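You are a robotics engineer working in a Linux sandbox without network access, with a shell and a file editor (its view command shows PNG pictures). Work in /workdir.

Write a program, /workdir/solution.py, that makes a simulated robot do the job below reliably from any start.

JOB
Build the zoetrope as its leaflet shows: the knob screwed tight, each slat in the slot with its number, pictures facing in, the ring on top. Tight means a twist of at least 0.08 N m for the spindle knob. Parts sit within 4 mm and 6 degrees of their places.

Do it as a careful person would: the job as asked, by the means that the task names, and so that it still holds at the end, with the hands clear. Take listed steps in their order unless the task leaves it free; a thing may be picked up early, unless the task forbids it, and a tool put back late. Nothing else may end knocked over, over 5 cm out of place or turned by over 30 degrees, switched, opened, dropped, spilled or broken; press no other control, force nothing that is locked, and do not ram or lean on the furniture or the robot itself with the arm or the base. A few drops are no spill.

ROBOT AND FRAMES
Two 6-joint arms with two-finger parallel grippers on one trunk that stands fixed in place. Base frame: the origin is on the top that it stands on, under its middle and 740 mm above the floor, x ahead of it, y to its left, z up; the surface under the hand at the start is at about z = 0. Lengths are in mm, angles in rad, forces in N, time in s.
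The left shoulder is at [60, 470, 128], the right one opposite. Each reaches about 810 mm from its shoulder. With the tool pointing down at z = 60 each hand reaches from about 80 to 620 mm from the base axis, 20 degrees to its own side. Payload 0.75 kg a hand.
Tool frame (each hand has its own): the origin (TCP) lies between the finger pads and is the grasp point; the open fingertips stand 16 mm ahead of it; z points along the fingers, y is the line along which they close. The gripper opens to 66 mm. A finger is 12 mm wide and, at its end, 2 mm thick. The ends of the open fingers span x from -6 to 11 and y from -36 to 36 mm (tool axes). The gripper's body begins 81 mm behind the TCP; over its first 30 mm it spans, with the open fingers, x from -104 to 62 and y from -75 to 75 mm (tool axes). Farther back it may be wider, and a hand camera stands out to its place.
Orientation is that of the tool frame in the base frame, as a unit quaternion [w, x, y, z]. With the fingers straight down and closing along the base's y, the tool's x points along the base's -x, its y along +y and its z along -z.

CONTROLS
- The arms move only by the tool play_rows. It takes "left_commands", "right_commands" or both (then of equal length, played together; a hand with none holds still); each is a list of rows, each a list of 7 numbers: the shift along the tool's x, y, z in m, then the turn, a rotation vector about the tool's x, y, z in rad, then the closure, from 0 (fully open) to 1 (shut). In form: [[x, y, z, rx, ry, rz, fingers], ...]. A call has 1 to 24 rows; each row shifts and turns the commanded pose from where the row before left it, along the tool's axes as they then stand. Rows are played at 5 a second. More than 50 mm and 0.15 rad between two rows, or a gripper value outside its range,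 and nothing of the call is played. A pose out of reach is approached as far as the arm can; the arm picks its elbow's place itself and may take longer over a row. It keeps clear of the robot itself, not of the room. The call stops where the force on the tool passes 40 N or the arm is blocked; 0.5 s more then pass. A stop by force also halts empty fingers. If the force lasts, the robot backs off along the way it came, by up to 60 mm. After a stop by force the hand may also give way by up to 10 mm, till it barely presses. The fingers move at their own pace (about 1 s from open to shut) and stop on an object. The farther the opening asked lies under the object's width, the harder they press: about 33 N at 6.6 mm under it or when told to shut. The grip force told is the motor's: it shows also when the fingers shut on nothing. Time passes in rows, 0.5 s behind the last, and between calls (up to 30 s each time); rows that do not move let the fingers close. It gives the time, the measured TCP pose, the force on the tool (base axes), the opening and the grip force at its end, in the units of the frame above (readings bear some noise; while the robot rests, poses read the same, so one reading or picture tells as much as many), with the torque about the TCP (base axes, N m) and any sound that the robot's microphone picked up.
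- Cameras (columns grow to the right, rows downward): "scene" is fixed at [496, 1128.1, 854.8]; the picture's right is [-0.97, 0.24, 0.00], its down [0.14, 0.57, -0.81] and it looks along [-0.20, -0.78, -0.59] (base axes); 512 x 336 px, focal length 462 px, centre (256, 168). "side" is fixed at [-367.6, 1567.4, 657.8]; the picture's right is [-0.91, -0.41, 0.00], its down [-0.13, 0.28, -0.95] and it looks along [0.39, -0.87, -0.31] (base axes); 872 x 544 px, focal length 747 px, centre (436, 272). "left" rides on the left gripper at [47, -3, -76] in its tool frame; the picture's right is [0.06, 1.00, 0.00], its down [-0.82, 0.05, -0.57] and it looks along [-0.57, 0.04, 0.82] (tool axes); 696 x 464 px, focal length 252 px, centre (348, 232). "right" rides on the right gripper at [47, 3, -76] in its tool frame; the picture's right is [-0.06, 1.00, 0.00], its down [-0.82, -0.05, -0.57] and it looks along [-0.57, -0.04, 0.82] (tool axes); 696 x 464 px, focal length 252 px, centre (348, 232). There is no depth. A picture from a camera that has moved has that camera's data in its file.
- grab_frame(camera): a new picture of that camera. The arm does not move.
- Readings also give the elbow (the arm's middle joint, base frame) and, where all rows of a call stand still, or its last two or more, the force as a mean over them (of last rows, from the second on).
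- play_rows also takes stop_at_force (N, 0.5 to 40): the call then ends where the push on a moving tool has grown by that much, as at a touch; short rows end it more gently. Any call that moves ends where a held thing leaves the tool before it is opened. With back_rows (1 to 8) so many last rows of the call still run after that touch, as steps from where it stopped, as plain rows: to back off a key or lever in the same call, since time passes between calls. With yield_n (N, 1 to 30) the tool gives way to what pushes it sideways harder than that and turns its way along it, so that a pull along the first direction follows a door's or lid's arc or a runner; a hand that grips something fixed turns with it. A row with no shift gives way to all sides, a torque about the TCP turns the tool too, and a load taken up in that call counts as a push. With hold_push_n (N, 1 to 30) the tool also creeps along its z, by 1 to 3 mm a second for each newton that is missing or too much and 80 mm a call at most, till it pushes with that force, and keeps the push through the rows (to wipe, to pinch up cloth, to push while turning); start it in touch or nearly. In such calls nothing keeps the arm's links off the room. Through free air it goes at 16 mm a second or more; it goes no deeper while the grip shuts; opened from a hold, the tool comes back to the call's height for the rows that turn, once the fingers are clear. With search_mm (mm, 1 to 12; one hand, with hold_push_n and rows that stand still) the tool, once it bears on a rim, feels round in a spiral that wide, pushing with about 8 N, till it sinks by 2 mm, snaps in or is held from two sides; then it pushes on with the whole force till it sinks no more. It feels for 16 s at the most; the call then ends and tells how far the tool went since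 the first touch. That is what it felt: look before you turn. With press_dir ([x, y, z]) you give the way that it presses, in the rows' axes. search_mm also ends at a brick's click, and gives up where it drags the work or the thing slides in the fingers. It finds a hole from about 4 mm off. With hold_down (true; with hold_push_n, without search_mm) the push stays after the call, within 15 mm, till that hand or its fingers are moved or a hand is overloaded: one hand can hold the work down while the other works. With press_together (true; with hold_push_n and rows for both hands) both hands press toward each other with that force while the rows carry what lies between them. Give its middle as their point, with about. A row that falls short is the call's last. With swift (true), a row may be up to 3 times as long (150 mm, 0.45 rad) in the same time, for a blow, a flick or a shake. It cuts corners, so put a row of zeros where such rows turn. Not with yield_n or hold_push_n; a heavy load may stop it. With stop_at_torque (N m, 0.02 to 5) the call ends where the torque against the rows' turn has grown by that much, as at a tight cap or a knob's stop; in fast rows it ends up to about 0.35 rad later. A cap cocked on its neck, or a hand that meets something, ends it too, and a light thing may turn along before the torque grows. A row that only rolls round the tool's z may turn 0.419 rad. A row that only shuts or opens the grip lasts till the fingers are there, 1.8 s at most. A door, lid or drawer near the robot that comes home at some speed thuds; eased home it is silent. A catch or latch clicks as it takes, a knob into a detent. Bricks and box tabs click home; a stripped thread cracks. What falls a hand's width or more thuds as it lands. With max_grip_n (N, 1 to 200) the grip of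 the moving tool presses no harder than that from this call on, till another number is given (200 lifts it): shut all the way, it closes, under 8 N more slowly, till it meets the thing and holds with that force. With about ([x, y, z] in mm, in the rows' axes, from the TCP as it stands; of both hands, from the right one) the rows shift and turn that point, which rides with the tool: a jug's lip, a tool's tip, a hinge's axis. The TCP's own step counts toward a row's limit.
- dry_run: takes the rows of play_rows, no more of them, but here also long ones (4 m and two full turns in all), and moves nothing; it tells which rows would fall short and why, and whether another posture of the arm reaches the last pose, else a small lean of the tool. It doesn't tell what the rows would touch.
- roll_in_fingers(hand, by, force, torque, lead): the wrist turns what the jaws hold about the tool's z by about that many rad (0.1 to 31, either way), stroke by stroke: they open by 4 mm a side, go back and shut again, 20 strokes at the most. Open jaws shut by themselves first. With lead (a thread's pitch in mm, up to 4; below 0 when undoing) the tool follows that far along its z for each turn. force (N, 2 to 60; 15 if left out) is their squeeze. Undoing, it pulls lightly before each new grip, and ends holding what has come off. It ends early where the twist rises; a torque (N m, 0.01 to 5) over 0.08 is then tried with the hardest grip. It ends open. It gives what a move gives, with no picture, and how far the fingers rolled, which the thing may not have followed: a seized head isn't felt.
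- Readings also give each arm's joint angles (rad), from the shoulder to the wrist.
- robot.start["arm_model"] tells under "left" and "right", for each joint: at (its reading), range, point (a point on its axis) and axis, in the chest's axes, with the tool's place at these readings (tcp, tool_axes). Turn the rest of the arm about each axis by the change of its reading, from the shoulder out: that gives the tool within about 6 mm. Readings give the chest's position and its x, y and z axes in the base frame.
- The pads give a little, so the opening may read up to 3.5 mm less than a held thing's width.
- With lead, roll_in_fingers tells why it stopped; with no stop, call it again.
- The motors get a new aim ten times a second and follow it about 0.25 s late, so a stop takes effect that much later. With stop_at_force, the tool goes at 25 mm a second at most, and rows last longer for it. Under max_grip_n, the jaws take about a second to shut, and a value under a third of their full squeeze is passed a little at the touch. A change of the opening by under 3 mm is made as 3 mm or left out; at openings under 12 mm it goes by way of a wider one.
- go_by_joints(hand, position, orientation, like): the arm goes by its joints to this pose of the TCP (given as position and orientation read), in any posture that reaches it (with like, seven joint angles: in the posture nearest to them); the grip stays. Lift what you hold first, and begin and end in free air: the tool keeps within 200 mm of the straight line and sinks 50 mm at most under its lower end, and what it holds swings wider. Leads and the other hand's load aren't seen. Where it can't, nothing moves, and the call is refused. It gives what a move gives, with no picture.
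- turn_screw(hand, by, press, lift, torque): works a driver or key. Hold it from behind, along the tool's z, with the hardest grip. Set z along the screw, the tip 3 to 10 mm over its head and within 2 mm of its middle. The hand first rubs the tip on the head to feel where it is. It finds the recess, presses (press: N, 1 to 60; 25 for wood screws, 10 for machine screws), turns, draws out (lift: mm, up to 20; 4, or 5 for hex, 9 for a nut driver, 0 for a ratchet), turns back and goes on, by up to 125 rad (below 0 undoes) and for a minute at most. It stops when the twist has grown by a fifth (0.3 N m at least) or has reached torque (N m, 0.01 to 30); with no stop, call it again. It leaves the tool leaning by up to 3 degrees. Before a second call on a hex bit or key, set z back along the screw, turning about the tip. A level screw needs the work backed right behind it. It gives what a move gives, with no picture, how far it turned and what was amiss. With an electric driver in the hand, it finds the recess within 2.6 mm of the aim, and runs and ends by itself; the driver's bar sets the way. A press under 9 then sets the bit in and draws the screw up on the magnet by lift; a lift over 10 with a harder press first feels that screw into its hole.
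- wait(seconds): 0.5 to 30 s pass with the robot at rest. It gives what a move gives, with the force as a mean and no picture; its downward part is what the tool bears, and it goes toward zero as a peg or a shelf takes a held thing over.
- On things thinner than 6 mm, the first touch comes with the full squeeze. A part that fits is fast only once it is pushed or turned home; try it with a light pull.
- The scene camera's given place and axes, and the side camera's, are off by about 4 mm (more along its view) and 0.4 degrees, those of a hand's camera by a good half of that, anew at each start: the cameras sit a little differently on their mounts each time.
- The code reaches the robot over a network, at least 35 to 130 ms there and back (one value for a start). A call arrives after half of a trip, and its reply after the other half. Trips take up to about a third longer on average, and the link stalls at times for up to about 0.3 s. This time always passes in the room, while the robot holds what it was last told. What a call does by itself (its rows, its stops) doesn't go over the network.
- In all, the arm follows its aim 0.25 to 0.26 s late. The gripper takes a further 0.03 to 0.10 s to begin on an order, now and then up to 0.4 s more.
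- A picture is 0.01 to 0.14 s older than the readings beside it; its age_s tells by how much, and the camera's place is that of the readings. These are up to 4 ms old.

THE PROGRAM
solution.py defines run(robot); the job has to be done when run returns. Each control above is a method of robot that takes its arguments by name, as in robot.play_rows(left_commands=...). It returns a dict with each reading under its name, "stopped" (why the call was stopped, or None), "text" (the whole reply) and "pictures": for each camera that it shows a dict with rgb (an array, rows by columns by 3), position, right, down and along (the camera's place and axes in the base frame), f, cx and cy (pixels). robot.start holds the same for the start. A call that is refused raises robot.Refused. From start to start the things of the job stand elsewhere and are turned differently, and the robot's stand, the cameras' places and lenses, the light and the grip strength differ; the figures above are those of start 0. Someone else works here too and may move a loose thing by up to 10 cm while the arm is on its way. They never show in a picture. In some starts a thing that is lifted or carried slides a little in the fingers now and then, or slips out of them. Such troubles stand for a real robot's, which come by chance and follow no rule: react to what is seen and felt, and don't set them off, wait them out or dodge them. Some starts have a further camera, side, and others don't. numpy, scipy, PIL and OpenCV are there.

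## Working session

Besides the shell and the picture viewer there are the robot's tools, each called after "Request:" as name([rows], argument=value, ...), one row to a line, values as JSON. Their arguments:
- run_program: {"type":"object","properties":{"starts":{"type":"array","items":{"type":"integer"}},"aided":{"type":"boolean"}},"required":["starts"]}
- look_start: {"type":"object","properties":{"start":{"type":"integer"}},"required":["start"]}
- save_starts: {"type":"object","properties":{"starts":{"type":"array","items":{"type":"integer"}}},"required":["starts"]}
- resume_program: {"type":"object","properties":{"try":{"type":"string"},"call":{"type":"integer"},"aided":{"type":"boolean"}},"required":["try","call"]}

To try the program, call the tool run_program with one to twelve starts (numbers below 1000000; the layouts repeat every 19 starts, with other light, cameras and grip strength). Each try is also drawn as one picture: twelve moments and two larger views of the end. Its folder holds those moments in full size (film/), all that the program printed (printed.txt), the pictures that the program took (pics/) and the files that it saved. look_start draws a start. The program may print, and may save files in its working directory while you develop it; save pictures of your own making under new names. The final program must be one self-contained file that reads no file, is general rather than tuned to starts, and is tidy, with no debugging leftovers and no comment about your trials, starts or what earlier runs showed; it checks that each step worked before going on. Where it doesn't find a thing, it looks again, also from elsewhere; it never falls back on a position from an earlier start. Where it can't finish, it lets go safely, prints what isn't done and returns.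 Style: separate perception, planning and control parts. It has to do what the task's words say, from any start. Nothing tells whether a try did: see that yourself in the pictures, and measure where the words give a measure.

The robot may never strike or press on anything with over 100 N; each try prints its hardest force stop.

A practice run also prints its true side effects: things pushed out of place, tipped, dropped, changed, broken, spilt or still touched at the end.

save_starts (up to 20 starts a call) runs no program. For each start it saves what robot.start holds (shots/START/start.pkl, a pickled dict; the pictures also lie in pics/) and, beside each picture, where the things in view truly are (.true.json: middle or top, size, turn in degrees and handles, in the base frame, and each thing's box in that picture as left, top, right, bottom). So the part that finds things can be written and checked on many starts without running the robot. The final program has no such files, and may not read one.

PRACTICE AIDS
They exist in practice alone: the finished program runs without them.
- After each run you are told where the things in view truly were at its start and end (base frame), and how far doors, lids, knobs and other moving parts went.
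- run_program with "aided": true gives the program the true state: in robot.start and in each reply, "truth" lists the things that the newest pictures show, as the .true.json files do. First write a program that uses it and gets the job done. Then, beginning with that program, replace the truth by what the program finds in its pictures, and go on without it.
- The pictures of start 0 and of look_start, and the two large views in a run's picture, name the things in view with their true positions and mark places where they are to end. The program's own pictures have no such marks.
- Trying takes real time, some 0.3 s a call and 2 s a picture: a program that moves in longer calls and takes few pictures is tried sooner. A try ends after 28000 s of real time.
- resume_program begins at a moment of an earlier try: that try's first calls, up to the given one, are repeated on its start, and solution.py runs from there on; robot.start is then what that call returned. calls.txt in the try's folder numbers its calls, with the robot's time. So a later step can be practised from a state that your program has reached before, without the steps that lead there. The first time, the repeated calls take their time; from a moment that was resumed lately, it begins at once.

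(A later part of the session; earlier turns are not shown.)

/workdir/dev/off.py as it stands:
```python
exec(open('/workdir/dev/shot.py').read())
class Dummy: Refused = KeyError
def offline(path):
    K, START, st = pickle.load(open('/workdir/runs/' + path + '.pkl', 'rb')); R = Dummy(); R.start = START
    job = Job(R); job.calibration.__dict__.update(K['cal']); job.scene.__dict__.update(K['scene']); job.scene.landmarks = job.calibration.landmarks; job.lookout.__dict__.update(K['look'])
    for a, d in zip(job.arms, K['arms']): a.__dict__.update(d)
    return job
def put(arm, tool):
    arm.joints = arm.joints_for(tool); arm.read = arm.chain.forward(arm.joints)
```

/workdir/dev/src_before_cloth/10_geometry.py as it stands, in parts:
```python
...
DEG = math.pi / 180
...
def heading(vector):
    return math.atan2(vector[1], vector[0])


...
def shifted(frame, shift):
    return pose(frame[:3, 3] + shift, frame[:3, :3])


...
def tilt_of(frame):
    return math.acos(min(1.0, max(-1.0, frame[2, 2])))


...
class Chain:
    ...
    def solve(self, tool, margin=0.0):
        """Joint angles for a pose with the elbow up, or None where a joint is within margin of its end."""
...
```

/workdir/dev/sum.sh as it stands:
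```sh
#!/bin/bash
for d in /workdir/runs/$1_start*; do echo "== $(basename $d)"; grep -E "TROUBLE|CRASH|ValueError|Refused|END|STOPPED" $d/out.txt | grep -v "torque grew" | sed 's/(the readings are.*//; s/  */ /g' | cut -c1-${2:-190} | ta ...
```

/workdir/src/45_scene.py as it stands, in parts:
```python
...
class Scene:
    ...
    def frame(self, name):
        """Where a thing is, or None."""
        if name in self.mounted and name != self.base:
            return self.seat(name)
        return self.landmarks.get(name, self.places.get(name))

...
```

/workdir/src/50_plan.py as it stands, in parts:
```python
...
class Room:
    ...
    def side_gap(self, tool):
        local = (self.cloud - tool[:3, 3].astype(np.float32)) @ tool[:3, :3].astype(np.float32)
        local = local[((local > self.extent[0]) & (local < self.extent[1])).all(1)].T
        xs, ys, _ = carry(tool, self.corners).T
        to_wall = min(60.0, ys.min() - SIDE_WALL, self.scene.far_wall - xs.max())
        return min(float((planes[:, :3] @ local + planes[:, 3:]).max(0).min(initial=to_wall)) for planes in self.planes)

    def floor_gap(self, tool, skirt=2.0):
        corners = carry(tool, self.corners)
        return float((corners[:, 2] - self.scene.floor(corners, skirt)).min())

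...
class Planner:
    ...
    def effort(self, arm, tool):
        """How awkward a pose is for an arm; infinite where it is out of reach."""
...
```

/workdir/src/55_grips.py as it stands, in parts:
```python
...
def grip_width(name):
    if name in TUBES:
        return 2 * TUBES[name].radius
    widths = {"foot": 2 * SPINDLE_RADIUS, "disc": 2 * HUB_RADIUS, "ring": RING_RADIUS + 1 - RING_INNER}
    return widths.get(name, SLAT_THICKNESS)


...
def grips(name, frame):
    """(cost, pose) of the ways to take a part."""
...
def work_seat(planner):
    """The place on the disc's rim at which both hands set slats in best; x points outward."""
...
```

Request:
run_program(starts=[47,91,97,108,66,110,95,96,98,99,101,105], aided=true)

```text
start 47: the program ran to its end; ended at 1201 s after 742 calls; force stops 0; side effects: none; picture: runs/034_start47/film.png
truly, at the start (base frame, mm): zoetrope foot middle [350.0, 39.0, 47.0], turned -77.0 degrees; slotted disc middle [249.0, 420.0, 21.0], turned 11.0 degrees; white spacer middle [701.0, 278.0, 6.0], turned 79.0 degrees; picture slat middle [497.0, -230.0, 52.0], turned -86.0 degrees; picture slat middle [511.0, 366.0, 52.0], turned -90.0 degrees; picture slat middle [508.0, -391.0, 52.0], turned -86.0 degrees; picture slat middle [511.0, 204.0, 52.0], turned -90.0 degrees; picture slat middle [511.0, 474.0, 52.0], turned -90.0 degrees; picture slat middle [494.0, -176.0, 52.0], turned -86.0 degrees; picture slat middle [511.0, 312.0, 52.0], turned -90.0 degrees; picture slat middle [504.0, -337.0, 52.0], turned -86.0 degrees; picture slat middle [511.0, 420.0, 52.0], turned -90.0 degrees; picture slat middle [491.0, -122.0, 52.0], turned -86.0 degrees; picture slat middle [501.0, -284.0, 52.0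], turned -86.0 degrees; picture slat middle [511.0, 258.0, 52.0], turned -90.0 degrees; top ring middle [320.0, -173.0, 17.0], turned -106.0 degrees
truly, at the end (base frame, mm): zoetrope foot middle [213.0, -8.0, 47.0], turned -69.0 degrees; slotted disc middle [213.0, -7.0, 61.0], turned 87.0 degrees; white spacer middle [213.0, -7.0, 80.0], turned 23.0 degrees; picture slat middle [157.0, 28.0, 95.0], turned 57.0 degrees; picture slat middle [182.0, 53.0, 95.0], turned 27.0 degrees; picture slat middle [216.0, 60.0, 95.0], turned -3.0 degrees; picture slat middle [250.0, 50.0, 95.0], turned -33.0 degrees; picture slat middle [272.0, 23.0, 95.0], turned -63.0 degrees; picture slat middle [281.0, -11.0, 95.0], turned -93.0 degrees; picture slat middle [270.0, -44.0, 95.0], turned -123.0 degrees; picture slat middle [244.0, -68.0, 95.0], turned -153.0 degrees; picture slat middle [210.0, -74.0, 95.0], turned 177.0 degrees; picture slat middle [177.0, -63.0, 95.0], turned 147.0 degrees; picture slat middle [154.0, -38.0, 95.0], turned 117.0 degrees; picture slat middle [145.0, -4.0, 95.0], turned 87.0 degrees; top ring middle [213.0, -7.0, 132.0], turned -120.0 degrees
The zoetrope is built.

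start 91: the program ran to its end; ended at 230 s after 128 calls; force stops 0; side effects: none; picture: runs/034_start91/film.png
truly, at the start (base frame, mm): zoetrope foot middle [314.0, 6.0, 47.0], turned -118.0 degrees; brass bearing middle [428.0, 229.0, 15.0], turned -141.0 degrees; slotted disc middle [242.0, 399.0, 22.0], turned 92.0 degrees; white spacer middle [632.0, 456.0, 6.0], turned -130.0 degrees; picture slat middle [506.0, -249.0, 52.0], turned -92.0 degrees; picture slat middle [480.0, 352.0, 52.0], turned -96.0 degrees; picture slat middle [500.0, -411.0, 52.0], turned -92.0 degrees; picture slat middle [463.0, 191.0, 52.0], turned -96.0 degrees; picture slat middle [491.0, 460.0, 52.0], turned -96.0 degrees; picture slat middle [508.0, -196.0, 52.0], turned -92.0 degrees; picture slat middle [474.0, 298.0, 52.0], turned -96.0 degrees; picture slat middle [502.0, -357.0, 52.0], turned -92.0 degrees; picture slat middle [485.0, 406.0, 52.0], turned -96.0 degrees; picture slat middle [510.0, -142.0, 52.0], turned -92.0 degrees; picture slat middle [504.0, -303.0, 52.0], turned -92.0 degrees; picture slat middle [469.0, 245.0, 52.0], turned -96.0 degrees
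truly, at the end (base frame, mm): zoetrope foot middle [411.0, -10.0, 47.0], turned -118.0 degrees; brass bearing middle [428.0, 229.0, 15.0], turned -141.0 degrees; slotted disc middle [242.0, 399.0, 22.0], turned 92.0 degrees; white spacer middle [327.0, 283.0, 15.0], turned -86.0 degrees; picture slat middle [506.0, -249.0, 52.0], turned -92.0 degrees; picture slat middle [480.0, 352.0, 52.0], turned -96.0 degrees; picture slat middle [500.0, -411.0, 52.0], turned -92.0 degrees; picture slat middle [463.0, 191.0, 52.0], turned -96.0 degrees; picture slat middle [491.0, 460.0, 52.0], turned -96.0 degrees; picture slat middle [508.0, -196.0, 52.0], turned -92.0 degrees; picture slat middle [474.0, 298.0, 52.0], turned -96.0 degrees; picture slat middle [502.0, -357.0, 52.0], turned -92.0 degrees; picture slat middle [485.0, 406.0, 52.0], turned -96.0 degrees; picture slat middle [510.0, -142.0, 52.0], turned -92.0 degrees; picture slat middle [504.0, -303.0, 52.0], turned -92.0 degrees; picture slat middle [469.0, 245.0, 52.0], turned -96.0 degrees
Stopped: no hand can take the foot. Not done: bearing, disc, spacer, knob, slat 1, slat 2, slat 3, slat 4, slat 5, slat 6, slat 7, slat 8, slat 9, slat 10, slat 11, slat 12, ring.

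start 97: the program ran to its end; ended at 1044 s after 663 calls; force stops 0; side effects: none; picture: runs/034_start97/film.png
truly, at the start (base frame, mm): zoetrope foot middle [324.0, 34.0, 47.0], turned -92.0 degrees; brass bearing middle [198.0, 327.0, 6.0], turned 94.0 degrees; slotted disc middle [228.0, 208.0, 21.0], turned 83.0 degrees; white spacer middle [208.0, 412.0, 9.0], turned 89.0 degrees; picture slat middle [498.0, -254.0, 52.0], turned -89.0 degrees; picture slat middle [484.0, 373.0, 52.0], turned -85.0 degrees; picture slat middle [499.0, -416.0, 52.0], turned -89.0 degrees; picture slat middle [498.0, 211.0, 52.0], turned -85.0 degrees; picture slat middle [475.0, 480.0, 52.0], turned -85.0 degrees; picture slat middle [498.0, -200.0, 52.0], turned -89.0 degrees; picture slat middle [489.0, 319.0, 52.0], turned -85.0 degrees; picture slat middle [499.0, -362.0, 52.0], turned -89.0 degrees; picture slat middle [480.0, 427.0, 52.0], turned -85.0 degrees; picture slat middle [497.0, -146.0, 52.0], turned -89.0 degrees; picture slat middle [498.0, -308.0, 52.0], turned -89.0 degrees; picture slat middle [494.0, 265.0, 52.0], turned -85.0 degrees
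truly, at the end (base frame, mm): zoetrope foot middle [236.0, 0.0, 47.0], turned -95.0 degrees; brass bearing middle [236.0, -1.0, 42.0], turned 35.0 degrees; slotted disc middle [237.0, -1.0, 61.0], turned 88.0 degrees; white spacer middle [236.0, -1.0, 80.0], turned 44.0 degrees; picture slat middle [180.0, 35.0, 95.0], turned 58.0 degrees; picture slat middle [205.0, 58.0, 95.0], turned 28.0 degrees; picture slat middle [239.0, 68.0, 95.0], turned -2.0 degrees; picture slat middle [272.0, 57.0, 95.0], turned -32.0 degrees; picture slat middle [296.0, 32.0, 95.0], turned -62.0 degrees; picture slat middle [306.0, -3.0, 95.0], turned -92.0 degrees; picture slat middle [293.0, -35.0, 95.0], turned -122.0 degrees; picture slat middle [268.0, -59.0, 95.0], turned -152.0 degrees; picture slat middle [235.0, -67.0, 95.0], turned 178.0 degrees; picture slat middle [202.0, -57.0, 95.0], turned 148.0 degrees; picture slat middle [178.0, -32.0, 95.0], turned 118.0 degrees; picture slat middle [170.0, 2.0, 95.0], turned 88.0 degrees
The zoetrope is built.

start 108: the program ran to its end; ended at 1048 s after 695 calls; force stops 0; side effects: none; picture: runs/034_start108/film.png
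truly, at the start (base frame, mm): zoetrope foot middle [307.0, 90.0, 47.0], turned -74.0 degrees; brass bearing middle [241.0, 526.0, 15.0], turned -160.0 degrees; slotted disc middle [284.0, 321.0, 22.0], turned -88.0 degrees; white spacer middle [163.0, 242.0, 9.0], turned 102.0 degrees; picture slat middle [452.0, -171.0, 52.0], turned -90.0 degrees; picture slat middle [431.0, 422.0, 52.0], turned -88.0 degrees; picture slat middle [451.0, -333.0, 52.0], turned -90.0 degrees; picture slat middle [436.0, 260.0, 52.0], turned -88.0 degrees; picture slat middle [427.0, 530.0, 52.0], turned -88.0 degrees; picture slat middle [453.0, -117.0, 52.0], turned -90.0 degrees; picture slat middle [432.0, 368.0, 52.0], turned -88.0 degrees; picture slat middle [451.0, -279.0, 52.0], turned -90.0 degrees; picture slat middle [429.0, 476.0, 52.0], turned -88.0 degrees; picture slat middle [453.0, -63.0, 52.0], turned -90.0 degrees; picture slat middle [452.0, -225.0, 52.0], turned -90.0 degrees; picture slat middle [434.0, 314.0, 52.0], turned -88.0 degrees
truly, at the end (base frame, mm): zoetrope foot middle [236.0, 46.0, 47.0], turned -74.0 degrees; brass bearing middle [237.0, 46.0, 42.0], turned 152.0 degrees; slotted disc middle [237.0, 46.0, 61.0], turned 118.0 degrees; white spacer middle [236.0, 46.0, 80.0], turned -79.0 degrees; picture slat middle [169.0, 49.0, 95.0], turned 88.0 degrees; picture slat middle [180.0, 82.0, 95.0], turned 58.0 degrees; picture slat middle [205.0, 106.0, 95.0], turned 28.0 degrees; picture slat middle [240.0, 114.0, 95.0], turned -2.0 degrees; picture slat middle [273.0, 103.0, 95.0], turned -32.0 degrees; picture slat middle [297.0, 77.0, 95.0], turned -62.0 degrees; picture slat middle [304.0, 43.0, 95.0], turned -92.0 degrees; picture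 slat middle [294.0, 9.0, 95.0], turned -122.0 degrees; picture slat middle [268.0, -15.0, 95.0], turned -152.0 degrees; picture slat middle [234.0, -20.0, 95.0], turned 178.0 degrees; picture slat middle [200.0, -12.0, 95.0], turned 148.0 degrees; picture slat middle [176.0, 14.0, 95.0], turned 118.0 degrees
The zoetrope is built.

start 66: the program ran to its end; ended at 1329 s after 842 calls; force stops 0; side effects: none; picture: runs/034_start66/film.png
truly, at the start (base frame, mm): zoetrope foot middle [350.0, 39.0, 47.0], turned -77.0 degrees; slotted disc middle [249.0, 420.0, 21.0], turned 11.0 degrees; white spacer middle [702.0, 278.0, 6.0], turned 79.0 degrees; picture slat middle [497.0, -230.0, 52.0], turned -86.0 degrees; picture slat middle [511.0, 366.0, 52.0], turned -90.0 degrees; picture slat middle [508.0, -391.0, 52.0], turned -86.0 degrees; picture slat middle [511.0, 204.0, 52.0], turned -90.0 degrees; picture slat middle [511.0, 474.0, 52.0], turned -90.0 degrees; picture slat middle [494.0, -176.0, 52.0], turned -86.0 degrees; picture slat middle [511.0, 312.0, 52.0], turned -90.0 degrees; picture slat middle [504.0, -338.0, 52.0], turned -86.0 degrees; picture slat middle [511.0, 420.0, 52.0], turned -90.0 degrees; picture slat middle [490.0, -122.0, 52.0], turned -86.0 degrees; picture slat middle [501.0, -284.0, 52.0], turned -86.0 degrees; picture slat middle [511.0, 258.0, 52.0], turned -90.0 degrees; top ring middle [320.0, -173.0, 17.0], turned -106.0 degrees
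truly, at the end (base frame, mm): zoetrope foot middle [230.0, -4.0, 47.0], turned -85.0 degrees; slotted disc middle [230.0, -3.0, 61.0], turned 88.0 degrees; white spacer middle [230.0, -4.0, 80.0], turned 90.0 degrees; picture slat middle [173.0, 32.0, 95.0], turned 58.0 degrees; picture slat middle [199.0, 56.0, 95.0], turned 28.0 degrees; picture slat middle [233.0, 64.0, 95.0], turned -2.0 degrees; picture slat middle [267.0, 54.0, 95.0], turned -32.0 degrees; picture slat middle [291.0, 28.0, 95.0], turned -62.0 degrees; picture slat middle [298.0, -6.0, 95.0], turned -93.0 degrees; picture slat middle [288.0, -40.0, 95.0], turned -122.0 degrees; picture slat middle [262.0, -64.0, 95.0], turned -152.0 degrees; picture slat middle [228.0, -72.0, 95.0], turned 178.0 degrees; picture slat middle [194.0, -61.0, 95.0], turned 148.0 degrees; picture slat middle [172.0, -34.0, 95.0], turned 118.0 degrees; picture slat middle [163.0, -1.0, 95.0], turned 88.0 degrees; top ring middle [231.0, -4.0, 132.0], turned -123.0 degrees
The zoetrope is built.

start 110: the program ran to its end; ended at 1146 s after 714 calls; force stops 0; side effects: none; picture: runs/034_start110/film.png
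truly, at the start (base frame, mm): zoetrope foot middle [314.0, 6.0, 47.0], turned -118.0 degrees; brass bearing middle [428.0, 229.0, 15.0], turned -141.0 degrees; slotted disc middle [242.0, 399.0, 22.0], turned 92.0 degrees; white spacer middle [632.0, 456.0, 6.0], turned -130.0 degrees; picture slat middle [506.0, -249.0, 52.0], turned -92.0 degrees; picture slat middle [480.0, 352.0, 52.0], turned -96.0 degrees; picture slat middle [500.0, -411.0, 52.0], turned -92.0 degrees; picture slat middle [463.0, 191.0, 52.0], turned -96.0 degrees; picture slat middle [491.0, 460.0, 52.0], turned -96.0 degrees; picture slat middle [508.0, -196.0, 52.0], turned -92.0 degrees; picture slat middle [474.0, 298.0, 52.0], turned -96.0 degrees; picture slat middle [502.0, -357.0, 52.0], turned -92.0 degrees; picture slat middle [485.0, 406.0, 52.0], turned -96.0 degrees; picture slat middle [510.0, -142.0, 52.0], turned -92.0 degrees; picture slat middle [504.0, -303.0, 52.0], turned -92.0 degrees; picture slat middle [469.0, 245.0, 52.0], turned -96.0 degrees
truly, at the end (base frame, mm): zoetrope foot middle [225.0, 2.0, 47.0], turned -117.0 degrees; brass bearing middle [225.0, 1.0, 42.0], turned -151.0 degrees; slotted disc middle [225.0, 2.0, 61.0], turned 89.0 degrees; white spacer middle [225.0, 2.0, 80.0], turned 88.0 degrees; picture slat middle [166.0, 37.0, 95.0], turned 59.0 degrees; picture slat middle [192.0, 61.0, 95.0], turned 29.0 degrees; picture slat middle [227.0, 71.0, 95.0], turned -1.0 degrees; picture slat middle [260.0, 60.0, 95.0], turned -31.0 degrees; picture slat middle [284.0, 34.0, 95.0], turned -61.0 degrees; picture slat middle [293.0, 0.0, 95.0], turned -91.0 degrees; picture slat middle [282.0, -33.0, 95.0], turned -121.0 degrees; picture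 slat middle [257.0, -57.0, 95.0], turned -151.0 degrees; picture slat middle [223.0, -65.0, 95.0], turned 179.0 degrees; picture slat middle [191.0, -55.0, 95.0], turned 149.0 degrees; picture slat middle [166.0, -30.0, 95.0], turned 119.0 degrees; picture slat middle [158.0, 3.0, 95.0], turned 89.0 degrees
The zoetrope is built.

start 95: the program ran to its end; ended at 180 s after 121 calls; force stops 0; side effects: none; picture: runs/034_start95/film.png
truly, at the start (base frame, mm): zoetrope foot middle [236.0, 46.0, 47.0], turned -91.0 degrees; brass bearing middle [360.0, 229.0, 15.0], turned 140.0 degrees; slotted disc middle [153.0, 249.0, 22.0], turned 136.0 degrees; white spacer middle [376.0, 77.0, 6.0], turned -6.0 degrees; picture slat middle [396.0, -218.0, 52.0], turned -89.0 degrees; picture slat middle [411.0, 366.0, 52.0], turned -90.0 degrees; picture slat middle [400.0, -380.0, 52.0], turned -89.0 degrees; picture slat middle [411.0, 204.0, 52.0], turned -90.0 degrees; picture slat middle [411.0, 474.0, 52.0], turned -90.0 degrees; picture slat middle [395.0, -164.0, 52.0], turned -89.0 degrees; picture slat middle [411.0, 312.0, 52.0], turned -90.0 degrees; picture slat middle [399.0, -326.0, 52.0], turned -89.0 degrees; picture slat middle [411.0, 420.0, 52.0], turned -90.0 degrees; picture slat middle [394.0, -110.0, 52.0], turned -89.0 degrees; picture slat middle [398.0, -272.0, 52.0], turned -89.0 degrees; picture slat middle [411.0, 258.0, 52.0], turned -90.0 degrees
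truly, at the end (base frame, mm): zoetrope foot middle [228.0, 18.0, 47.0], turned -88.0 degrees; brass bearing middle [228.0, 18.0, 42.0], turned 66.0 degrees; slotted disc middle [152.0, 249.0, 22.0], turned 136.0 degrees; white spacer middle [376.0, 77.0, 6.0], turned -6.0 degrees; picture slat middle [396.0, -218.0, 52.0], turned -89.0 degrees; picture slat middle [411.0, 366.0, 52.0], turned -90.0 degrees; picture slat middle [400.0, -380.0, 52.0], turned -89.0 degrees; picture slat middle [411.0, 204.0, 52.0], turned -90.0 degrees; picture slat middle [411.0, 474.0, 52.0], turned -90.0 degrees; picture slat middle [395.0, -164.0, 52.0], turned -89.0 degrees; picture slat middle [411.0, 312.0, 52.0], turned -90.0 degrees; picture slat middle [399.0, -326.0, 52.0], turned -89.0 degrees; picture slat middle [411.0, 420.0, 52.0], turned -90.0 degrees; picture slat middle [394.0, -110.0, 52.0], turned -89.0 degrees; picture slat middle [398.0, -272.0, 52.0], turned -89.0 degrees; picture slat middle [411.0, 258.0, 52.0], turned -90.0 degrees
Stopped: no hand can take the disc. Not done: disc, spacer, knob, slat 1, slat 2, slat 3, slat 4, slat 5, slat 6, slat 7, slat 8, slat 9, slat 10, slat 11, slat 12, ring.

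start 96: the program ran to its end; ended at 931 s after 600 calls; force stops 0; side effects: none; picture: runs/034_start96/film.png
truly, at the start (base frame, mm): zoetrope foot middle [325.0, 26.0, 47.0], turned -74.0 degrees; brass bearing middle [268.0, 428.0, 15.0], turned -29.0 degrees; slotted disc middle [274.0, 234.0, 22.0], turned -169.0 degrees; white spacer middle [459.0, 216.0, 15.0], turned 93.0 degrees; picture slat middle [483.0, -234.0, 52.0], turned -85.0 degrees; picture slat middle [494.0, 356.0, 52.0], turned -85.0 degrees; picture slat middle [497.0, -395.0, 52.0], turned -85.0 degrees; picture slat middle [507.0, 194.0, 52.0], turned -85.0 degrees; picture slat middle [485.0, 463.0, 52.0], turned -85.0 degrees; picture slat middle [479.0, -180.0, 52.0], turned -85.0 degrees; picture slat middle [498.0, 302.0, 52.0], turned -85.0 degrees; picture slat middle [492.0, -341.0, 52.0], turned -85.0 degrees; picture slat middle [489.0, 410.0, 52.0], turned -85.0 degrees; picture slat middle [474.0, -126.0, 52.0], turned -85.0 degrees; picture slat middle [488.0, -287.0, 52.0], turned -85.0 degrees; picture slat middle [502.0, 248.0, 52.0], turned -85.0 degrees
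truly, at the end (base frame, mm): zoetrope foot middle [235.0, 6.0, 47.0], turned -73.0 degrees; brass bearing middle [235.0, 6.0, 42.0], turned -18.0 degrees; slotted disc middle [236.0, 6.0, 61.0], turned 22.0 degrees; white spacer middle [236.0, 6.0, 80.0], turned -158.0 degrees; picture slat middle [245.0, 74.0, 95.0], turned -8.0 degrees; picture slat middle [278.0, 62.0, 95.0], turned -38.0 degrees; picture slat middle [297.0, 32.0, 95.0], turned -68.0 degrees; picture slat middle [305.0, -3.0, 95.0], turned -98.0 degrees; picture slat middle [290.0, -35.0, 95.0], turned -128.0 degrees; picture slat middle [262.0, -57.0, 95.0], turned -157.0 degrees; picture slat middle [227.0, -61.0, 95.0], turned 172.0 degrees; picture slat middle [194.0, -48.0, 95.0], turned 142.0 degrees; picture slat middle [173.0, -20.0, 95.0], turned 112.0 degrees; picture slat middle [168.0, 15.0, 95.0], turned 82.0 degrees; picture slat middle [488.0, -287.0, 52.0], turned -85.0 degrees; picture slat middle [502.0, 248.0, 52.0], turned -86.0 degrees
Stopped: the slat 10 is nowhere to be seen. Not done: slat 10, slat 11, slat 12, ring.

start 98: the program ran to its end; ended at 976 s after 617 calls; force stops 0; side effects: none; picture: runs/034_start98/film.png
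truly, at the start (base frame, mm): zoetrope foot middle [240.0, 34.0, 47.0], turned -98.0 degrees; brass bearing middle [500.0, 504.0, 6.0], turned 149.0 degrees; slotted disc middle [137.0, 232.0, 20.0], turned 20.0 degrees; white spacer middle [227.0, 457.0, 15.0], turned -41.0 degrees; picture slat middle [397.0, -253.0, 52.0], turned -88.0 degrees; picture slat middle [411.0, 366.0, 52.0], turned -90.0 degrees; picture slat middle [403.0, -415.0, 52.0], turned -88.0 degrees; picture slat middle [411.0, 204.0, 52.0], turned -90.0 degrees; picture slat middle [411.0, 474.0, 52.0], turned -90.0 degrees; picture slat middle [395.0, -199.0, 52.0], turned -88.0 degrees; picture slat middle [411.0, 312.0, 52.0], turned -90.0 degrees; picture slat middle [401.0, -361.0, 52.0], turned -88.0 degrees; picture slat middle [411.0, 420.0, 52.0], turned -90.0 degrees; picture slat middle [393.0, -145.0, 52.0], turned -88.0 degrees; picture slat middle [399.0, -307.0, 52.0], turned -88.0 degrees; picture slat middle [411.0, 258.0, 52.0], turned -90.0 degrees
truly, at the end (base frame, mm): zoetrope foot middle [230.0, -1.0, 47.0], turned -107.0 degrees; brass bearing middle [230.0, -1.0, 42.0], turned 164.0 degrees; slotted disc middle [230.0, -1.0, 61.0], turned 89.0 degrees; white spacer middle [230.0, -1.0, 80.0], turned 138.0 degrees; picture slat middle [173.0, 33.0, 95.0], turned 59.0 degrees; picture slat middle [197.0, 58.0, 95.0], turned 29.0 degrees; picture slat middle [231.0, 67.0, 95.0], turned 0.0 degrees; picture slat middle [265.0, 58.0, 95.0], turned -31.0 degrees; picture slat middle [289.0, 32.0, 95.0], turned -61.0 degrees; picture slat middle [297.0, -2.0, 95.0], turned -91.0 degrees; picture slat middle [288.0, -36.0, 95.0], turned -121.0 degrees; picture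 slat middle [263.0, -60.0, 95.0], turned -151.0 degrees; picture slat middle [229.0, -67.0, 95.0], turned 179.0 degrees; picture slat middle [196.0, -58.0, 95.0], turned 149.0 degrees; picture slat middle [172.0, -33.0, 95.0], turned 119.0 degrees; picture slat middle [163.0, 0.0, 95.0], turned 89.0 degrees
The zoetrope is built.

start 99: the program ran to its end; ended at 1029 s after 650 calls; force stops 0; side effects: none; picture: runs/034_start99/film.png
truly, at the start (base frame, mm): zoetrope foot middle [352.0, 42.0, 47.0], turned -75.0 degrees; brass bearing middle [215.0, 426.0, 6.0], turned 131.0 degrees; slotted disc middle [255.0, 282.0, 22.0], turned 79.0 degrees; white spacer middle [290.0, 400.0, 15.0], turned -58.0 degrees; picture slat middle [479.0, -250.0, 52.0], turned -90.0 degrees; picture slat middle [504.0, 372.0, 52.0], turned -92.0 degrees; picture slat middle [480.0, -412.0, 52.0], turned -90.0 degrees; picture slat middle [499.0, 210.0, 52.0], turned -92.0 degrees; picture slat middle [507.0, 480.0, 52.0], turned -92.0 degrees; picture slat middle [479.0, -196.0, 52.0], turned -90.0 degrees; picture slat middle [503.0, 318.0, 52.0], turned -92.0 degrees; picture slat middle [479.0, -358.0, 52.0], turned -90.0 degrees; picture slat middle [506.0, 426.0, 52.0], turned -92.0 degrees; picture slat middle [478.0, -142.0, 52.0], turned -90.0 degrees; picture slat middle [479.0, -304.0, 52.0], turned -90.0 degrees; picture slat middle [501.0, 264.0, 52.0], turned -92.0 degrees
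truly, at the end (base frame, mm): zoetrope foot middle [235.0, 0.0, 47.0], turned -72.0 degrees; brass bearing middle [235.0, 0.0, 42.0], turned 165.0 degrees; slotted disc middle [235.0, 0.0, 61.0], turned 91.0 degrees; white spacer middle [235.0, 0.0, 80.0], turned 136.0 degrees; picture slat middle [177.0, 33.0, 95.0], turned 61.0 degrees; picture slat middle [201.0, 57.0, 95.0], turned 31.0 degrees; picture slat middle [234.0, 68.0, 95.0], turned 1.0 degrees; picture slat middle [268.0, 60.0, 95.0], turned -29.0 degrees; picture slat middle [294.0, 35.0, 95.0], turned -59.0 degrees; picture slat middle [303.0, 1.0, 95.0], turned -89.0 degrees; picture slat middle [295.0, -33.0, 95.0], turned -119.0 degrees; picture slat middle [270.0, -58.0, 95.0], turned -149.0 degrees; picture slat middle [236.0, -66.0, 95.0], turned -179.0 degrees; picture slat middle [203.0, -57.0, 95.0], turned 151.0 degrees; picture slat middle [178.0, -34.0, 95.0], turned 121.0 degrees; picture slat middle [167.0, -1.0, 95.0], turned 91.0 degrees
The zoetrope is built.

start 101: the program ran to its end; ended at 971 s after 611 calls; force stops 0; side effects: none; picture: runs/034_start101/film.png
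truly, at the start (base frame, mm): zoetrope foot middle [318.0, 49.0, 47.0], turned -84.0 degrees; brass bearing middle [337.0, 438.0, 15.0], turned -171.0 degrees; slotted disc middle [227.0, 248.0, 21.0], turned -17.0 degrees; white spacer middle [242.0, 394.0, 15.0], turned 99.0 degrees; picture slat middle [511.0, -244.0, 52.0], turned -90.0 degrees; picture slat middle [495.0, 356.0, 52.0], turned -93.0 degrees; picture slat middle [511.0, -406.0, 52.0], turned -90.0 degrees; picture slat middle [487.0, 194.0, 52.0], turned -93.0 degrees; picture slat middle [500.0, 464.0, 52.0], turned -93.0 degrees; picture slat middle [511.0, -190.0, 52.0], turned -90.0 degrees; picture slat middle [492.0, 302.0, 52.0], turned -93.0 degrees; picture slat middle [511.0, -352.0, 52.0], turned -90.0 degrees; picture slat middle [497.0, 410.0, 52.0], turned -93.0 degrees; picture slat middle [511.0, -136.0, 52.0], turned -90.0 degrees; picture slat middle [511.0, -298.0, 52.0], turned -90.0 degrees; picture slat middle [490.0, 248.0, 52.0], turned -93.0 degrees
truly, at the end (base frame, mm): zoetrope foot middle [229.0, 2.0, 47.0], turned -90.0 degrees; brass bearing middle [229.0, 1.0, 42.0], turned 163.0 degrees; slotted disc middle [229.0, 2.0, 61.0], turned 88.0 degrees; white spacer middle [229.0, 2.0, 80.0], turned -85.0 degrees; picture slat middle [172.0, 37.0, 95.0], turned 58.0 degrees; picture slat middle [197.0, 62.0, 95.0], turned 28.0 degrees; picture slat middle [231.0, 70.0, 95.0], turned -2.0 degrees; picture slat middle [264.0, 59.0, 95.0], turned -32.0 degrees; picture slat middle [289.0, 34.0, 95.0], turned -62.0 degrees; picture slat middle [297.0, 0.0, 95.0], turned -92.0 degrees; picture slat middle [287.0, -34.0, 95.0], turned -122.0 degrees; picture slat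 middle [261.0, -58.0, 95.0], turned -152.0 degrees; picture slat middle [227.0, -65.0, 95.0], turned 178.0 degrees; picture slat middle [193.0, -56.0, 95.0], turned 148.0 degrees; picture slat middle [170.0, -30.0, 95.0], turned 118.0 degrees; picture slat middle [161.0, 4.0, 95.0], turned 88.0 degrees
The zoetrope is built.

start 105: the program ran to its end; ended at 1031 s after 665 calls; force stops 0; side effects: none; picture: runs/034_start105/film.png
truly, at the start (base frame, mm): zoetrope foot middle [356.0, 34.0, 47.0], turned -95.0 degrees; brass bearing middle [268.0, 149.0, 6.0], turned -151.0 degrees; slotted disc middle [271.0, 302.0, 22.0], turned 101.0 degrees; white spacer middle [314.0, 183.0, 15.0], turned -47.0 degrees; picture slat middle [486.0, -228.0, 52.0], turned -84.0 degrees; picture slat middle [511.0, 366.0, 52.0], turned -90.0 degrees; picture slat middle [502.0, -389.0, 52.0], turned -84.0 degrees; picture slat middle [511.0, 204.0, 52.0], turned -90.0 degrees; picture slat middle [511.0, 474.0, 52.0], turned -90.0 degrees; picture slat middle [480.0, -174.0, 52.0], turned -84.0 degrees; picture slat middle [511.0, 312.0, 52.0], turned -90.0 degrees; picture slat middle [496.0, -335.0, 52.0], turned -84.0 degrees; picture slat middle [511.0, 420.0, 52.0], turned -90.0 degrees; picture slat middle [475.0, -120.0, 52.0], turned -84.0 degrees; picture slat middle [491.0, -281.0, 52.0], turned -84.0 degrees; picture slat middle [511.0, 258.0, 52.0], turned -90.0 degrees
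truly, at the end (base frame, mm): zoetrope foot middle [232.0, -3.0, 47.0], turned -88.0 degrees; slotted disc middle [232.0, -3.0, 61.0], turned 89.0 degrees; white spacer middle [232.0, -3.0, 80.0], turned 150.0 degrees; picture slat middle [175.0, 31.0, 95.0], turned 59.0 degrees; picture slat middle [200.0, 55.0, 95.0], turned 29.0 degrees; picture slat middle [234.0, 63.0, 95.0], turned -1.0 degrees; picture slat middle [268.0, 56.0, 95.0], turned -31.0 degrees; picture slat middle [291.0, 29.0, 95.0], turned -61.0 degrees; picture slat middle [299.0, -5.0, 95.0], turned -91.0 degrees; picture slat middle [289.0, -38.0, 95.0], turned -121.0 degrees; picture slat middle [264.0, -61.0, 95.0], turned -151.0 degrees; picture slat middle [230.0, -70.0, 95.0], turned 179.0 degrees; picture slat middle [197.0, -60.0, 95.0], turned 149.0 degrees; picture slat middle [173.0, -35.0, 95.0], turned 119.0 degrees; picture slat middle [165.0, -1.0, 95.0], turned 89.0 degrees; top ring middle [231.0, -1.0, 132.0], turned -138.0 degrees
The zoetrope is built.
```

```bash
cd /workdir; dev/sum.sh 034
```

```text
== 034_start101
 611 971 END ['foot', 'bearing', 'disc', 'spacer', 'knob', 1, 2, 3, 4, 5, 6, 7, 8, 9, 10, 11, 12, 'ring'] cpu 72
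== 034_start105
 665 1031 END ['foot', 'bearing', 'disc', 'spacer', 'knob', 1, 2, 3, 4, 5, 6, 7, 8, 9, 10, 11, 12, 'ring'] cpu 78
== 034_start108
 695 1048 END ['foot', 'bearing', 'disc', 'spacer', 'knob', 1, 2, 3, 4, 5, 6, 7, 8, 9, 10, 11, 12, 'ring'] cpu 76
== 034_start110
 714 1146 END ['foot', 'bearing', 'disc', 'spacer', 'knob', 1, 2, 3, 4, 5, 6, 7, 8, 9, 10, 11, 12, 'ring'] cpu 94
== 034_start47
 127 202 TROUBLE find the bearing is nowhere to be seen
 742 1201 END ['foot', 'bearing', 'disc', 'spacer', 'knob', 1, 2, 3, 4, 5, 6, 7, 8, 9, 10, 11, 12, 'ring'] cpu 125
== 034_start66
 130 213 TROUBLE find the bearing is nowhere to be seen
 842 1329 END ['foot', 'bearing', 'disc', 'spacer', 'knob', 1, 2, 3, 4, 5, 6, 7, 8, 9, 10, 11, 12, 'ring'] cpu 109
== 034_start91
 127 226 TROUBLE choose_grip no hand can take the foot
 127 226 TROUBLE choose_grip no hand can take the foot
 127 226 TROUBLE choose_grip no hand can take the foot
 128 230 END ['foot'] cpu 35
== 034_start95
 118 173 TROUBLE choose_grip no hand can take the disc
 119 175 TROUBLE choose_grip no hand can take the disc
 120 177 TROUBLE choose_grip no hand can take the disc
 121 180 END ['foot', 'bearing'] cpu 24
== 034_start96
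 535 833 TROUBLE check_seat the slat 10 does not sit in its place
 575 895 TROUBLE pick the slat 10 is nowhere to be seen
 599 928 TROUBLE pick the slat 10 is nowhere to be seen
 600 931 END ['foot', 'bearing', 'disc', 'spacer', 'knob', 1, 2, 3, 4, 5, 6, 7, 8, 9] cpu 69
== 034_start97
 663 1044 END ['foot', 'bearing', 'disc', 'spacer', 'knob', 1, 2, 3, 4, 5, 6, 7, 8, 9, 10, 11, 12, 'ring'] cpu 83
== 034_start98
 617 976 END ['foot', 'bearing', 'disc', 'spacer', 'knob', 1, 2, 3, 4, 5, 6, 7, 8, 9, 10, 11, 12, 'ring'] cpu 72
== 034_start99
 175 267 STOPPED stopped in row 3 (left hand): it sank and bears again, or is held from two sides; the commanded pose is now the measured one
 650 1028 END ['foot', 'bearing', 'disc', 'spacer', 'knob', 1, 2, 3, 4, 5, 6, 7, 8, 9, 10, 11, 12, 'ring'] cpu 74
```

```bash
cd /workdir
grep -n "" runs/034_start96/out.txt | awk -F: '$2+0>=512 && $2+0<=545' | cut -c1-220; tail -22 runs/034_start95/out.txt | cut -c1-200; tail -22 runs/034_start91/out.txt | cut -c1-200
cat > dev/t.py <<'E'
exec(open('/workdir/dev/off.py').read())
for run,name in (('034_start91','foot'),('034_start95','disc')):
  job=offline(run+'/k_end'); P=job.planner; S=job.scene
  print(S.places['leaflet'][:3,3],heading(S.places['leaflet'][:3,0])/DEG,S.frame(name)[:3,3],tilt_of(S.frame(name))/DEG,S.far_wall, work_seat(P)[:3,3])
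  for L in job.arms:
    room=P.room(L,grip_width(name)+22,[name],other_hand=False)
    for cost,t in grips(name,S.frame(name))[::2]:
        e=max(P.effort(L,t),P.effort(L,shifted(t,45*Z)))
        g=[room.side_gap(shifted(t,45*Z*s)) for s in (0,.3,.6,1)]
        print(L.side,round(heading(-t[:3,0])/DEG),round(180-tilt_of(t)/DEG),round(e,1),np.round(g),round(room.floor_gap(t),1), None if L.chain.solve(t) is None else L.chain.solve(t))
E
python dev/t.py
```

```text
318: 512   797    close_on R -> True gap 1.8 off [ 0.1  0.1  0.1 -0.2  1.1 -1.2]
319: 517   810   check_load R -> v86 fit(0.92,49) d[ 0.2  0.2  0.2 -1.5  1.3 -0.2] slid [-0.1 -0.   0.4 -1.   0.   1.5]est [144.3   8.1 115.3] ^0.2>178 true [148.0, 10.0, 116.0] ^0>88.0
320: 517   810   confirm_base R v86
321: 517   810    sight v86 disc -> True fit(0.93,104) d[ 0.1  0.1 -0.  -0.1  0.2 -0.1] m1 est [232.2   5.   61.3] ^0.1>118 true [235.0, 6.0, 61.0] ^0>28.0
322: 520   813   lower 15.3 went 17.5 [-68.6  -0.3  53.1] gap 1.8
323: 521   814   lower 6.4 went 3.8 [-68.3  -0.3  49.4] gap 1.8
324: 523   818   swing_round R 0.55 -> None
325: 524   818   lower 4.0 went 0.5 [-58.5 -34.9  49.1] gap 1.8
326: 527   822  check_seat 10
327: 528   822   sight v87 disc -> True fit(0.90,79) d[ 0.1  0.1  8.   0.3 -0.6 -0. ] m4 est [232.6   4.4  61.3] ^0.3>157 true [236.0, 6.0, 61.0] ^0>60.0
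328: 528   822   fit_at_seat v87 10 -> fit(0.36,19) fit(0.36,19) d[ 1.3  0.9 -0.3  0.5 -0.1 -1.2] est [179.5 -37.8  94.1] ^1.8>-143 true [177.0, -28.0, 95.0] ^0>120.0
329: 531   827   sight v88 disc -> True fit(0.88,123) d[-0.1 -0.1 -0.   0.   0.   0. ] m0 est [232.6   4.4  61.3] ^0.2>157 true [236.0, 6.0, 61.0] ^0>60.0
330: 531   827   fit_at_seat v88 10 -> fit(0.40,21) fit(0.40,21) d[-2.9  0.1  0.4 -3.2  1.2  4. ] est [175.2 -33.3  99.2] ^2.8>-143 true [177.0, -28.0, 95.0] ^0>120.0
331: 533   830   sight v89 disc -> True fit(0.90,74) d[ 0.   0.  -0.1 -0.2 -0.  -0. ] m1 est [232.5   4.4  61.3] ^0.2>157 true [236.0, 6.0, 61.0] ^0>60.0
332: 533   830   fit_at_seat v89 10 -> fit(0.49,26) fit(0.49,26) d[-1.7 -0.7 -0.5  0.1  0.6  4.9] est [177.8 -34.8 100.1] ^1.6>-144 true [177.0, -28.0, 95.0] ^0>120.0
333: 535   833   sight v90 disc -> True fit(0.87,137) d[-0.  -0.  -0.  -0.4 -0.1 -0.2] m1 est [232.5   4.4  61.3] ^0.2>157 true [236.0, 6.0, 61.0] ^0>60.0
334: 535   833   fit_at_seat v90 10 -> fit(0.19,10) fit(0.19,10) d[ 2.1  1.4 -0.3  0.4 -0.4 -1.3] est [179.5 -38.6  93.9] ^2.8>-143 true [177.0, -28.0, 95.0] ^0>120.0
335: 535   833   TROUBLE check_seat the slat 10 does not sit in its place
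336: 535   833  EXC Trouble('the slat 10 does not sit in its place') [('mount', 2799), ('mount', 2637), ('check_seat', 2378)]
337: 536   834  insert_slat 10
338: 536   834   bring_slot_round 10
339: 539   841    sight v91 disc -> True fit(0.72,94) d[-0.1 -0.  -6.9  0.   3.2 -0.2] m0 est [232.5   4.7  61.1] ^0.1>150 true [236.0, 6.0, 61.0] ^0>60.0
340: 543   846    close_on R -> True gap 14.1 off [ 0.2 -0.2  0.   0.1  1.1 -0.4]
341: 544   848    swing_round R -0.64 -> None
 113   166   lower 16.2 went 15.1 [-1.  -0.  86.1] gap 24.9
 117   173  check_seat bearing
 118   173   sight v37 foot -> True fit(0.96,117) d[-0.  -0.  -0.  -0.1  0.2  0.2] m1 est [235.   21.2  47.5] ^0.0>0 true [228.0, 18.0, 47.0] ^0>-88.0
 118   173   fit_at_seat v37 bearing -> fit(0.80,35) fit(0.80,35) d[-0.2 -0.3  0.   0.  -0.5 -1.6] est [235.   20.7  40.4] ^0.3>0 true [228.0, 18.0, 42.0] ^0>66.0
 118   173  KEPT disc
 118   173  slip_on disc
 118   173   bring_foot_near 
 118   173   pick disc
 118   173    TROUBLE choose_grip no hand can take the disc
 118   173  EXC Trouble('no hand can take the disc') [('mount', 2799), ('mount', 2629), ('slip_on', 2340), ('pick_upright', 2246), ('pick', 2203), ('take_hold', 2184), ('choose_grip', 1370)]
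 119   175  slip_on disc
 119   175   bring_foot_near 
 119   175   pick disc
 119   175    TROUBLE choose_grip no hand can take the disc
 119   175  EXC Trouble('no hand can take the disc') [('mount', 2799), ('mount', 2629), ('slip_on', 2340), ('pick_upright', 2246), ('pick', 2203), ('take_hold', 2184), ('choose_grip', 1370)]
 120   177  slip_on disc
 120   177   bring_foot_near 
 120   177   pick disc
 120   177    TROUBLE choose_grip no hand can take the disc
 120   177  EXC Trouble('no hand can take the disc') [('mount', 2799), ('mount', 2629), ('slip_on', 2340), ('pick_upright', 2246), ('pick', 2203), ('take_hold', 2184), ('choose_grip', 1370)]
 121   180  KEPT end
 121   180  END ['foot', 'bearing'] cpu 24
 110   183    lower 12.0 went 7.3 [-85.  292.7   9.8] gap 17.7
 113   188  put_cloth_back [694.3 413.7   0. ]
 113   188   carry_cloth L [112.4 263.6   0. ] [694.3 413.7   0. ] 6
 113   188    choose_cloth_way L [112.4 263.6   0. ] [694.3 413.7   0. ] -> ([105.8 259.8  31.5]^140.0>-150,[687.8 409.9  31.5]^140.0>-150)
 123   223    lay_cloth L [687.8 409.9  31.5]^140.0>-150 -> None
 127   226   cloths_in  -> ([683.4 435.5   0. ])
 127   226   cloth_near [694.3 413.7   0. ] -> [683.4 435.5   0. ]
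 127   226  KEPT bearing
 127   226  slip_on bearing
 127   226   bring_foot_near 
 127   226    TROUBLE choose_grip no hand can take the foot
 127   226  EXC Trouble('no hand can take the foot') [('mount', 2799), ('mount', 2629), ('slip_on', 2339), ('bring_foot_near', 2256), ('take_hold', 2184), ('choose_grip', 1370)]
 127   226  slip_on bearing
 127   226   bring_foot_near 
 127   226    TROUBLE choose_grip no hand can take the foot
 127   226  EXC Trouble('no hand can take the foot') [('mount', 2799), ('mount', 2629), ('slip_on', 2339), ('bring_foot_near', 2256), ('take_hold', 2184), ('choose_grip', 1370)]
 127   226  slip_on bearing
 127   226   bring_foot_near 
 127   226    TROUBLE choose_grip no hand can take the foot
 127   226  EXC Trouble('no hand can take the foot') [('mount', 2799), ('mount', 2629), ('slip_on', 2339), ('bring_foot_near', 2256), ('take_hold', 2184), ('choose_grip', 1370)]
 128   230  KEPT end
 128   230  END ['foot'] cpu 35
[565.5  36.5   0. ] 0.6 [417.4   -9.55  -0.02] 0.0013543336834454013 758.5 [349.25  -9.55  64.  ]
left 180 0 inf [60. 60. 60. 60.] 54.0 None
left -150 0 inf [60. 60. 60. 60.] 54.0 None
left -120 0 inf [60. 60. 60. 60.] 54.0 None
left -90 0 inf [60. 60. 60. 60.] 54.0 None
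left -60 0 inf [55. 60. 60. 60.] 54.0 None
left -30 0 inf [55. 60. 60. 60.] 54.0 None
left 0 0 inf [60. 60. 60. 60.] 54.0 None
left 30 0 inf [60. 60. 60. 60.] 54.0 None
left 60 0 inf [60. 60. 60. 60.] 54.0 None
left 90 0 inf [60. 60. 60. 60.] 54.0 None
left 120 0 inf [60. 60. 60. 60.] 54.0 None
left 150 0 inf [60. 60. 60. 60.] 54.0 None
right 180 0 inf [60. 60. 60. 60.] 54.0 [ 0.92  0.97  0.52 -0.    1.65 -2.23]
right -150 0 inf [60. 60. 60. 60.] 54.0 [ 0.91  0.96  0.54 -0.    1.64 -2.75]
right -120 0 inf [60. 60. 60. 60.] 54.0 [0.91 0.96 0.55 0.   1.63 3.  ]
right -90 0 inf [60. 60. 60. 60.] 54.0 [0.91 0.97 0.53 0.   1.64 2.48]
right -60 0 inf [55. 60. 60. 60.] 54.0 [0.91 0.98 0.5  0.   1.65 1.95]
right -30 0 inf [55. 60. 60. 60.] 54.0 [0.9  1.   0.46 0.   1.67 1.43]
right 0 0 inf [60. 60. 60. 60.] 54.0 [0.91 1.03 0.42 0.   1.7  0.91]
right 30 0 inf [60. 60. 60. 60.] 54.0 [0.91 1.04 0.39 0.   1.71 0.38]
right 60 0 inf [60. 60. 60. 60.] 54.0 [ 0.91  1.05  0.38 -0.    1.72 -0.14]
right 90 0 inf [60. 60. 60. 60.] 54.0 [ 0.91  1.04  0.4  -0.    1.7  -0.66]
right 120 0 inf [60. 60. 60. 60.] 54.0 [ 0.92  1.01  0.44 -0.    1.68 -1.18]
right 150 0 inf [60. 60. 60. 60.] 54.0 [ 0.92  0.99  0.49 -0.    1.66 -1.7 ]
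[462.5  39.    0. ] 1.0000000000000002 [157.22 250.88   9.43] 6.6264826247578705 655.5 [169.16   3.52  64.  ]
left 47 7 inf [60. 60. 60. 60.] 13.8 [ 1.24 -0.19  2.48 -0.15  0.82  2.17]
left 77 7 inf [59. 60. 60. 60.] 14.8 [ 1.25 -0.19  2.48 -0.15  0.82  2.7 ]
left 107 7 inf [55. 56. 56. 57.] 14.7 [ 1.26 -0.19  2.48 -0.15  0.82 -3.05]
left 137 7 inf [51. 52. 52. 52.] 13.8 [ 1.26 -0.19  2.48 -0.15  0.82 -2.52]
left 167 7 inf [60. 60. 60. 60.] 13.6 [ 1.27 -0.18  2.48 -0.15  0.82 -1.99]
left -163 7 inf [60. 60. 60. 60.] 12.6 [ 1.27 -0.18  2.47 -0.15  0.82 -1.47]
left -133 7 inf [60. 60. 60. 60.] 13.9 [ 1.27 -0.17  2.47 -0.15  0.82 -0.95]
left -103 7 inf [60. 60. 60. 60.] 14.8 [ 1.27 -0.17  2.46 -0.15  0.82 -0.43]
left -73 7 inf [60. 60. 60. 60.] 14.7 [ 1.26 -0.17  2.46 -0.15  0.82  0.09]
left -43 7 inf [60. 60. 60. 60.] 13.7 [ 1.25 -0.17  2.46 -0.15  0.82  0.6 ]
left -13 7 inf [60. 60. 60. 60.] 13.5 [ 1.24 -0.17  2.46 -0.15  0.82  1.12]
left 17 7 inf [60. 60. 60. 60.] 12.6 [ 1.24 -0.18  2.47 -0.15  0.82  1.64]
right 47 7 inf [60. 60. 60. 60.] 13.8 None
right 77 7 inf [59. 60. 60. 60.] 14.8 None
right 107 7 inf [55. 56. 56. 57.] 14.7 None
right 137 7 inf [51. 52. 52. 52.] 13.8 None
right 167 7 inf [60. 60. 60. 60.] 13.6 None
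right -163 7 inf [60. 60. 60. 60.] 12.6 None
right -133 7 inf [60. 60. 60. 60.] 13.9 None
right -103 7 inf [60. 60. 60. 60.] 14.8 None
right -73 7 inf [60. 60. 60. 60.] 14.7 None
right -43 7 inf [60. 60. 60. 60.] 13.7 None
right -13 7 inf [60. 60. 60. 60.] 13.5 None
right 17 7 inf [60. 60. 60. 60.] 12.6 None
```

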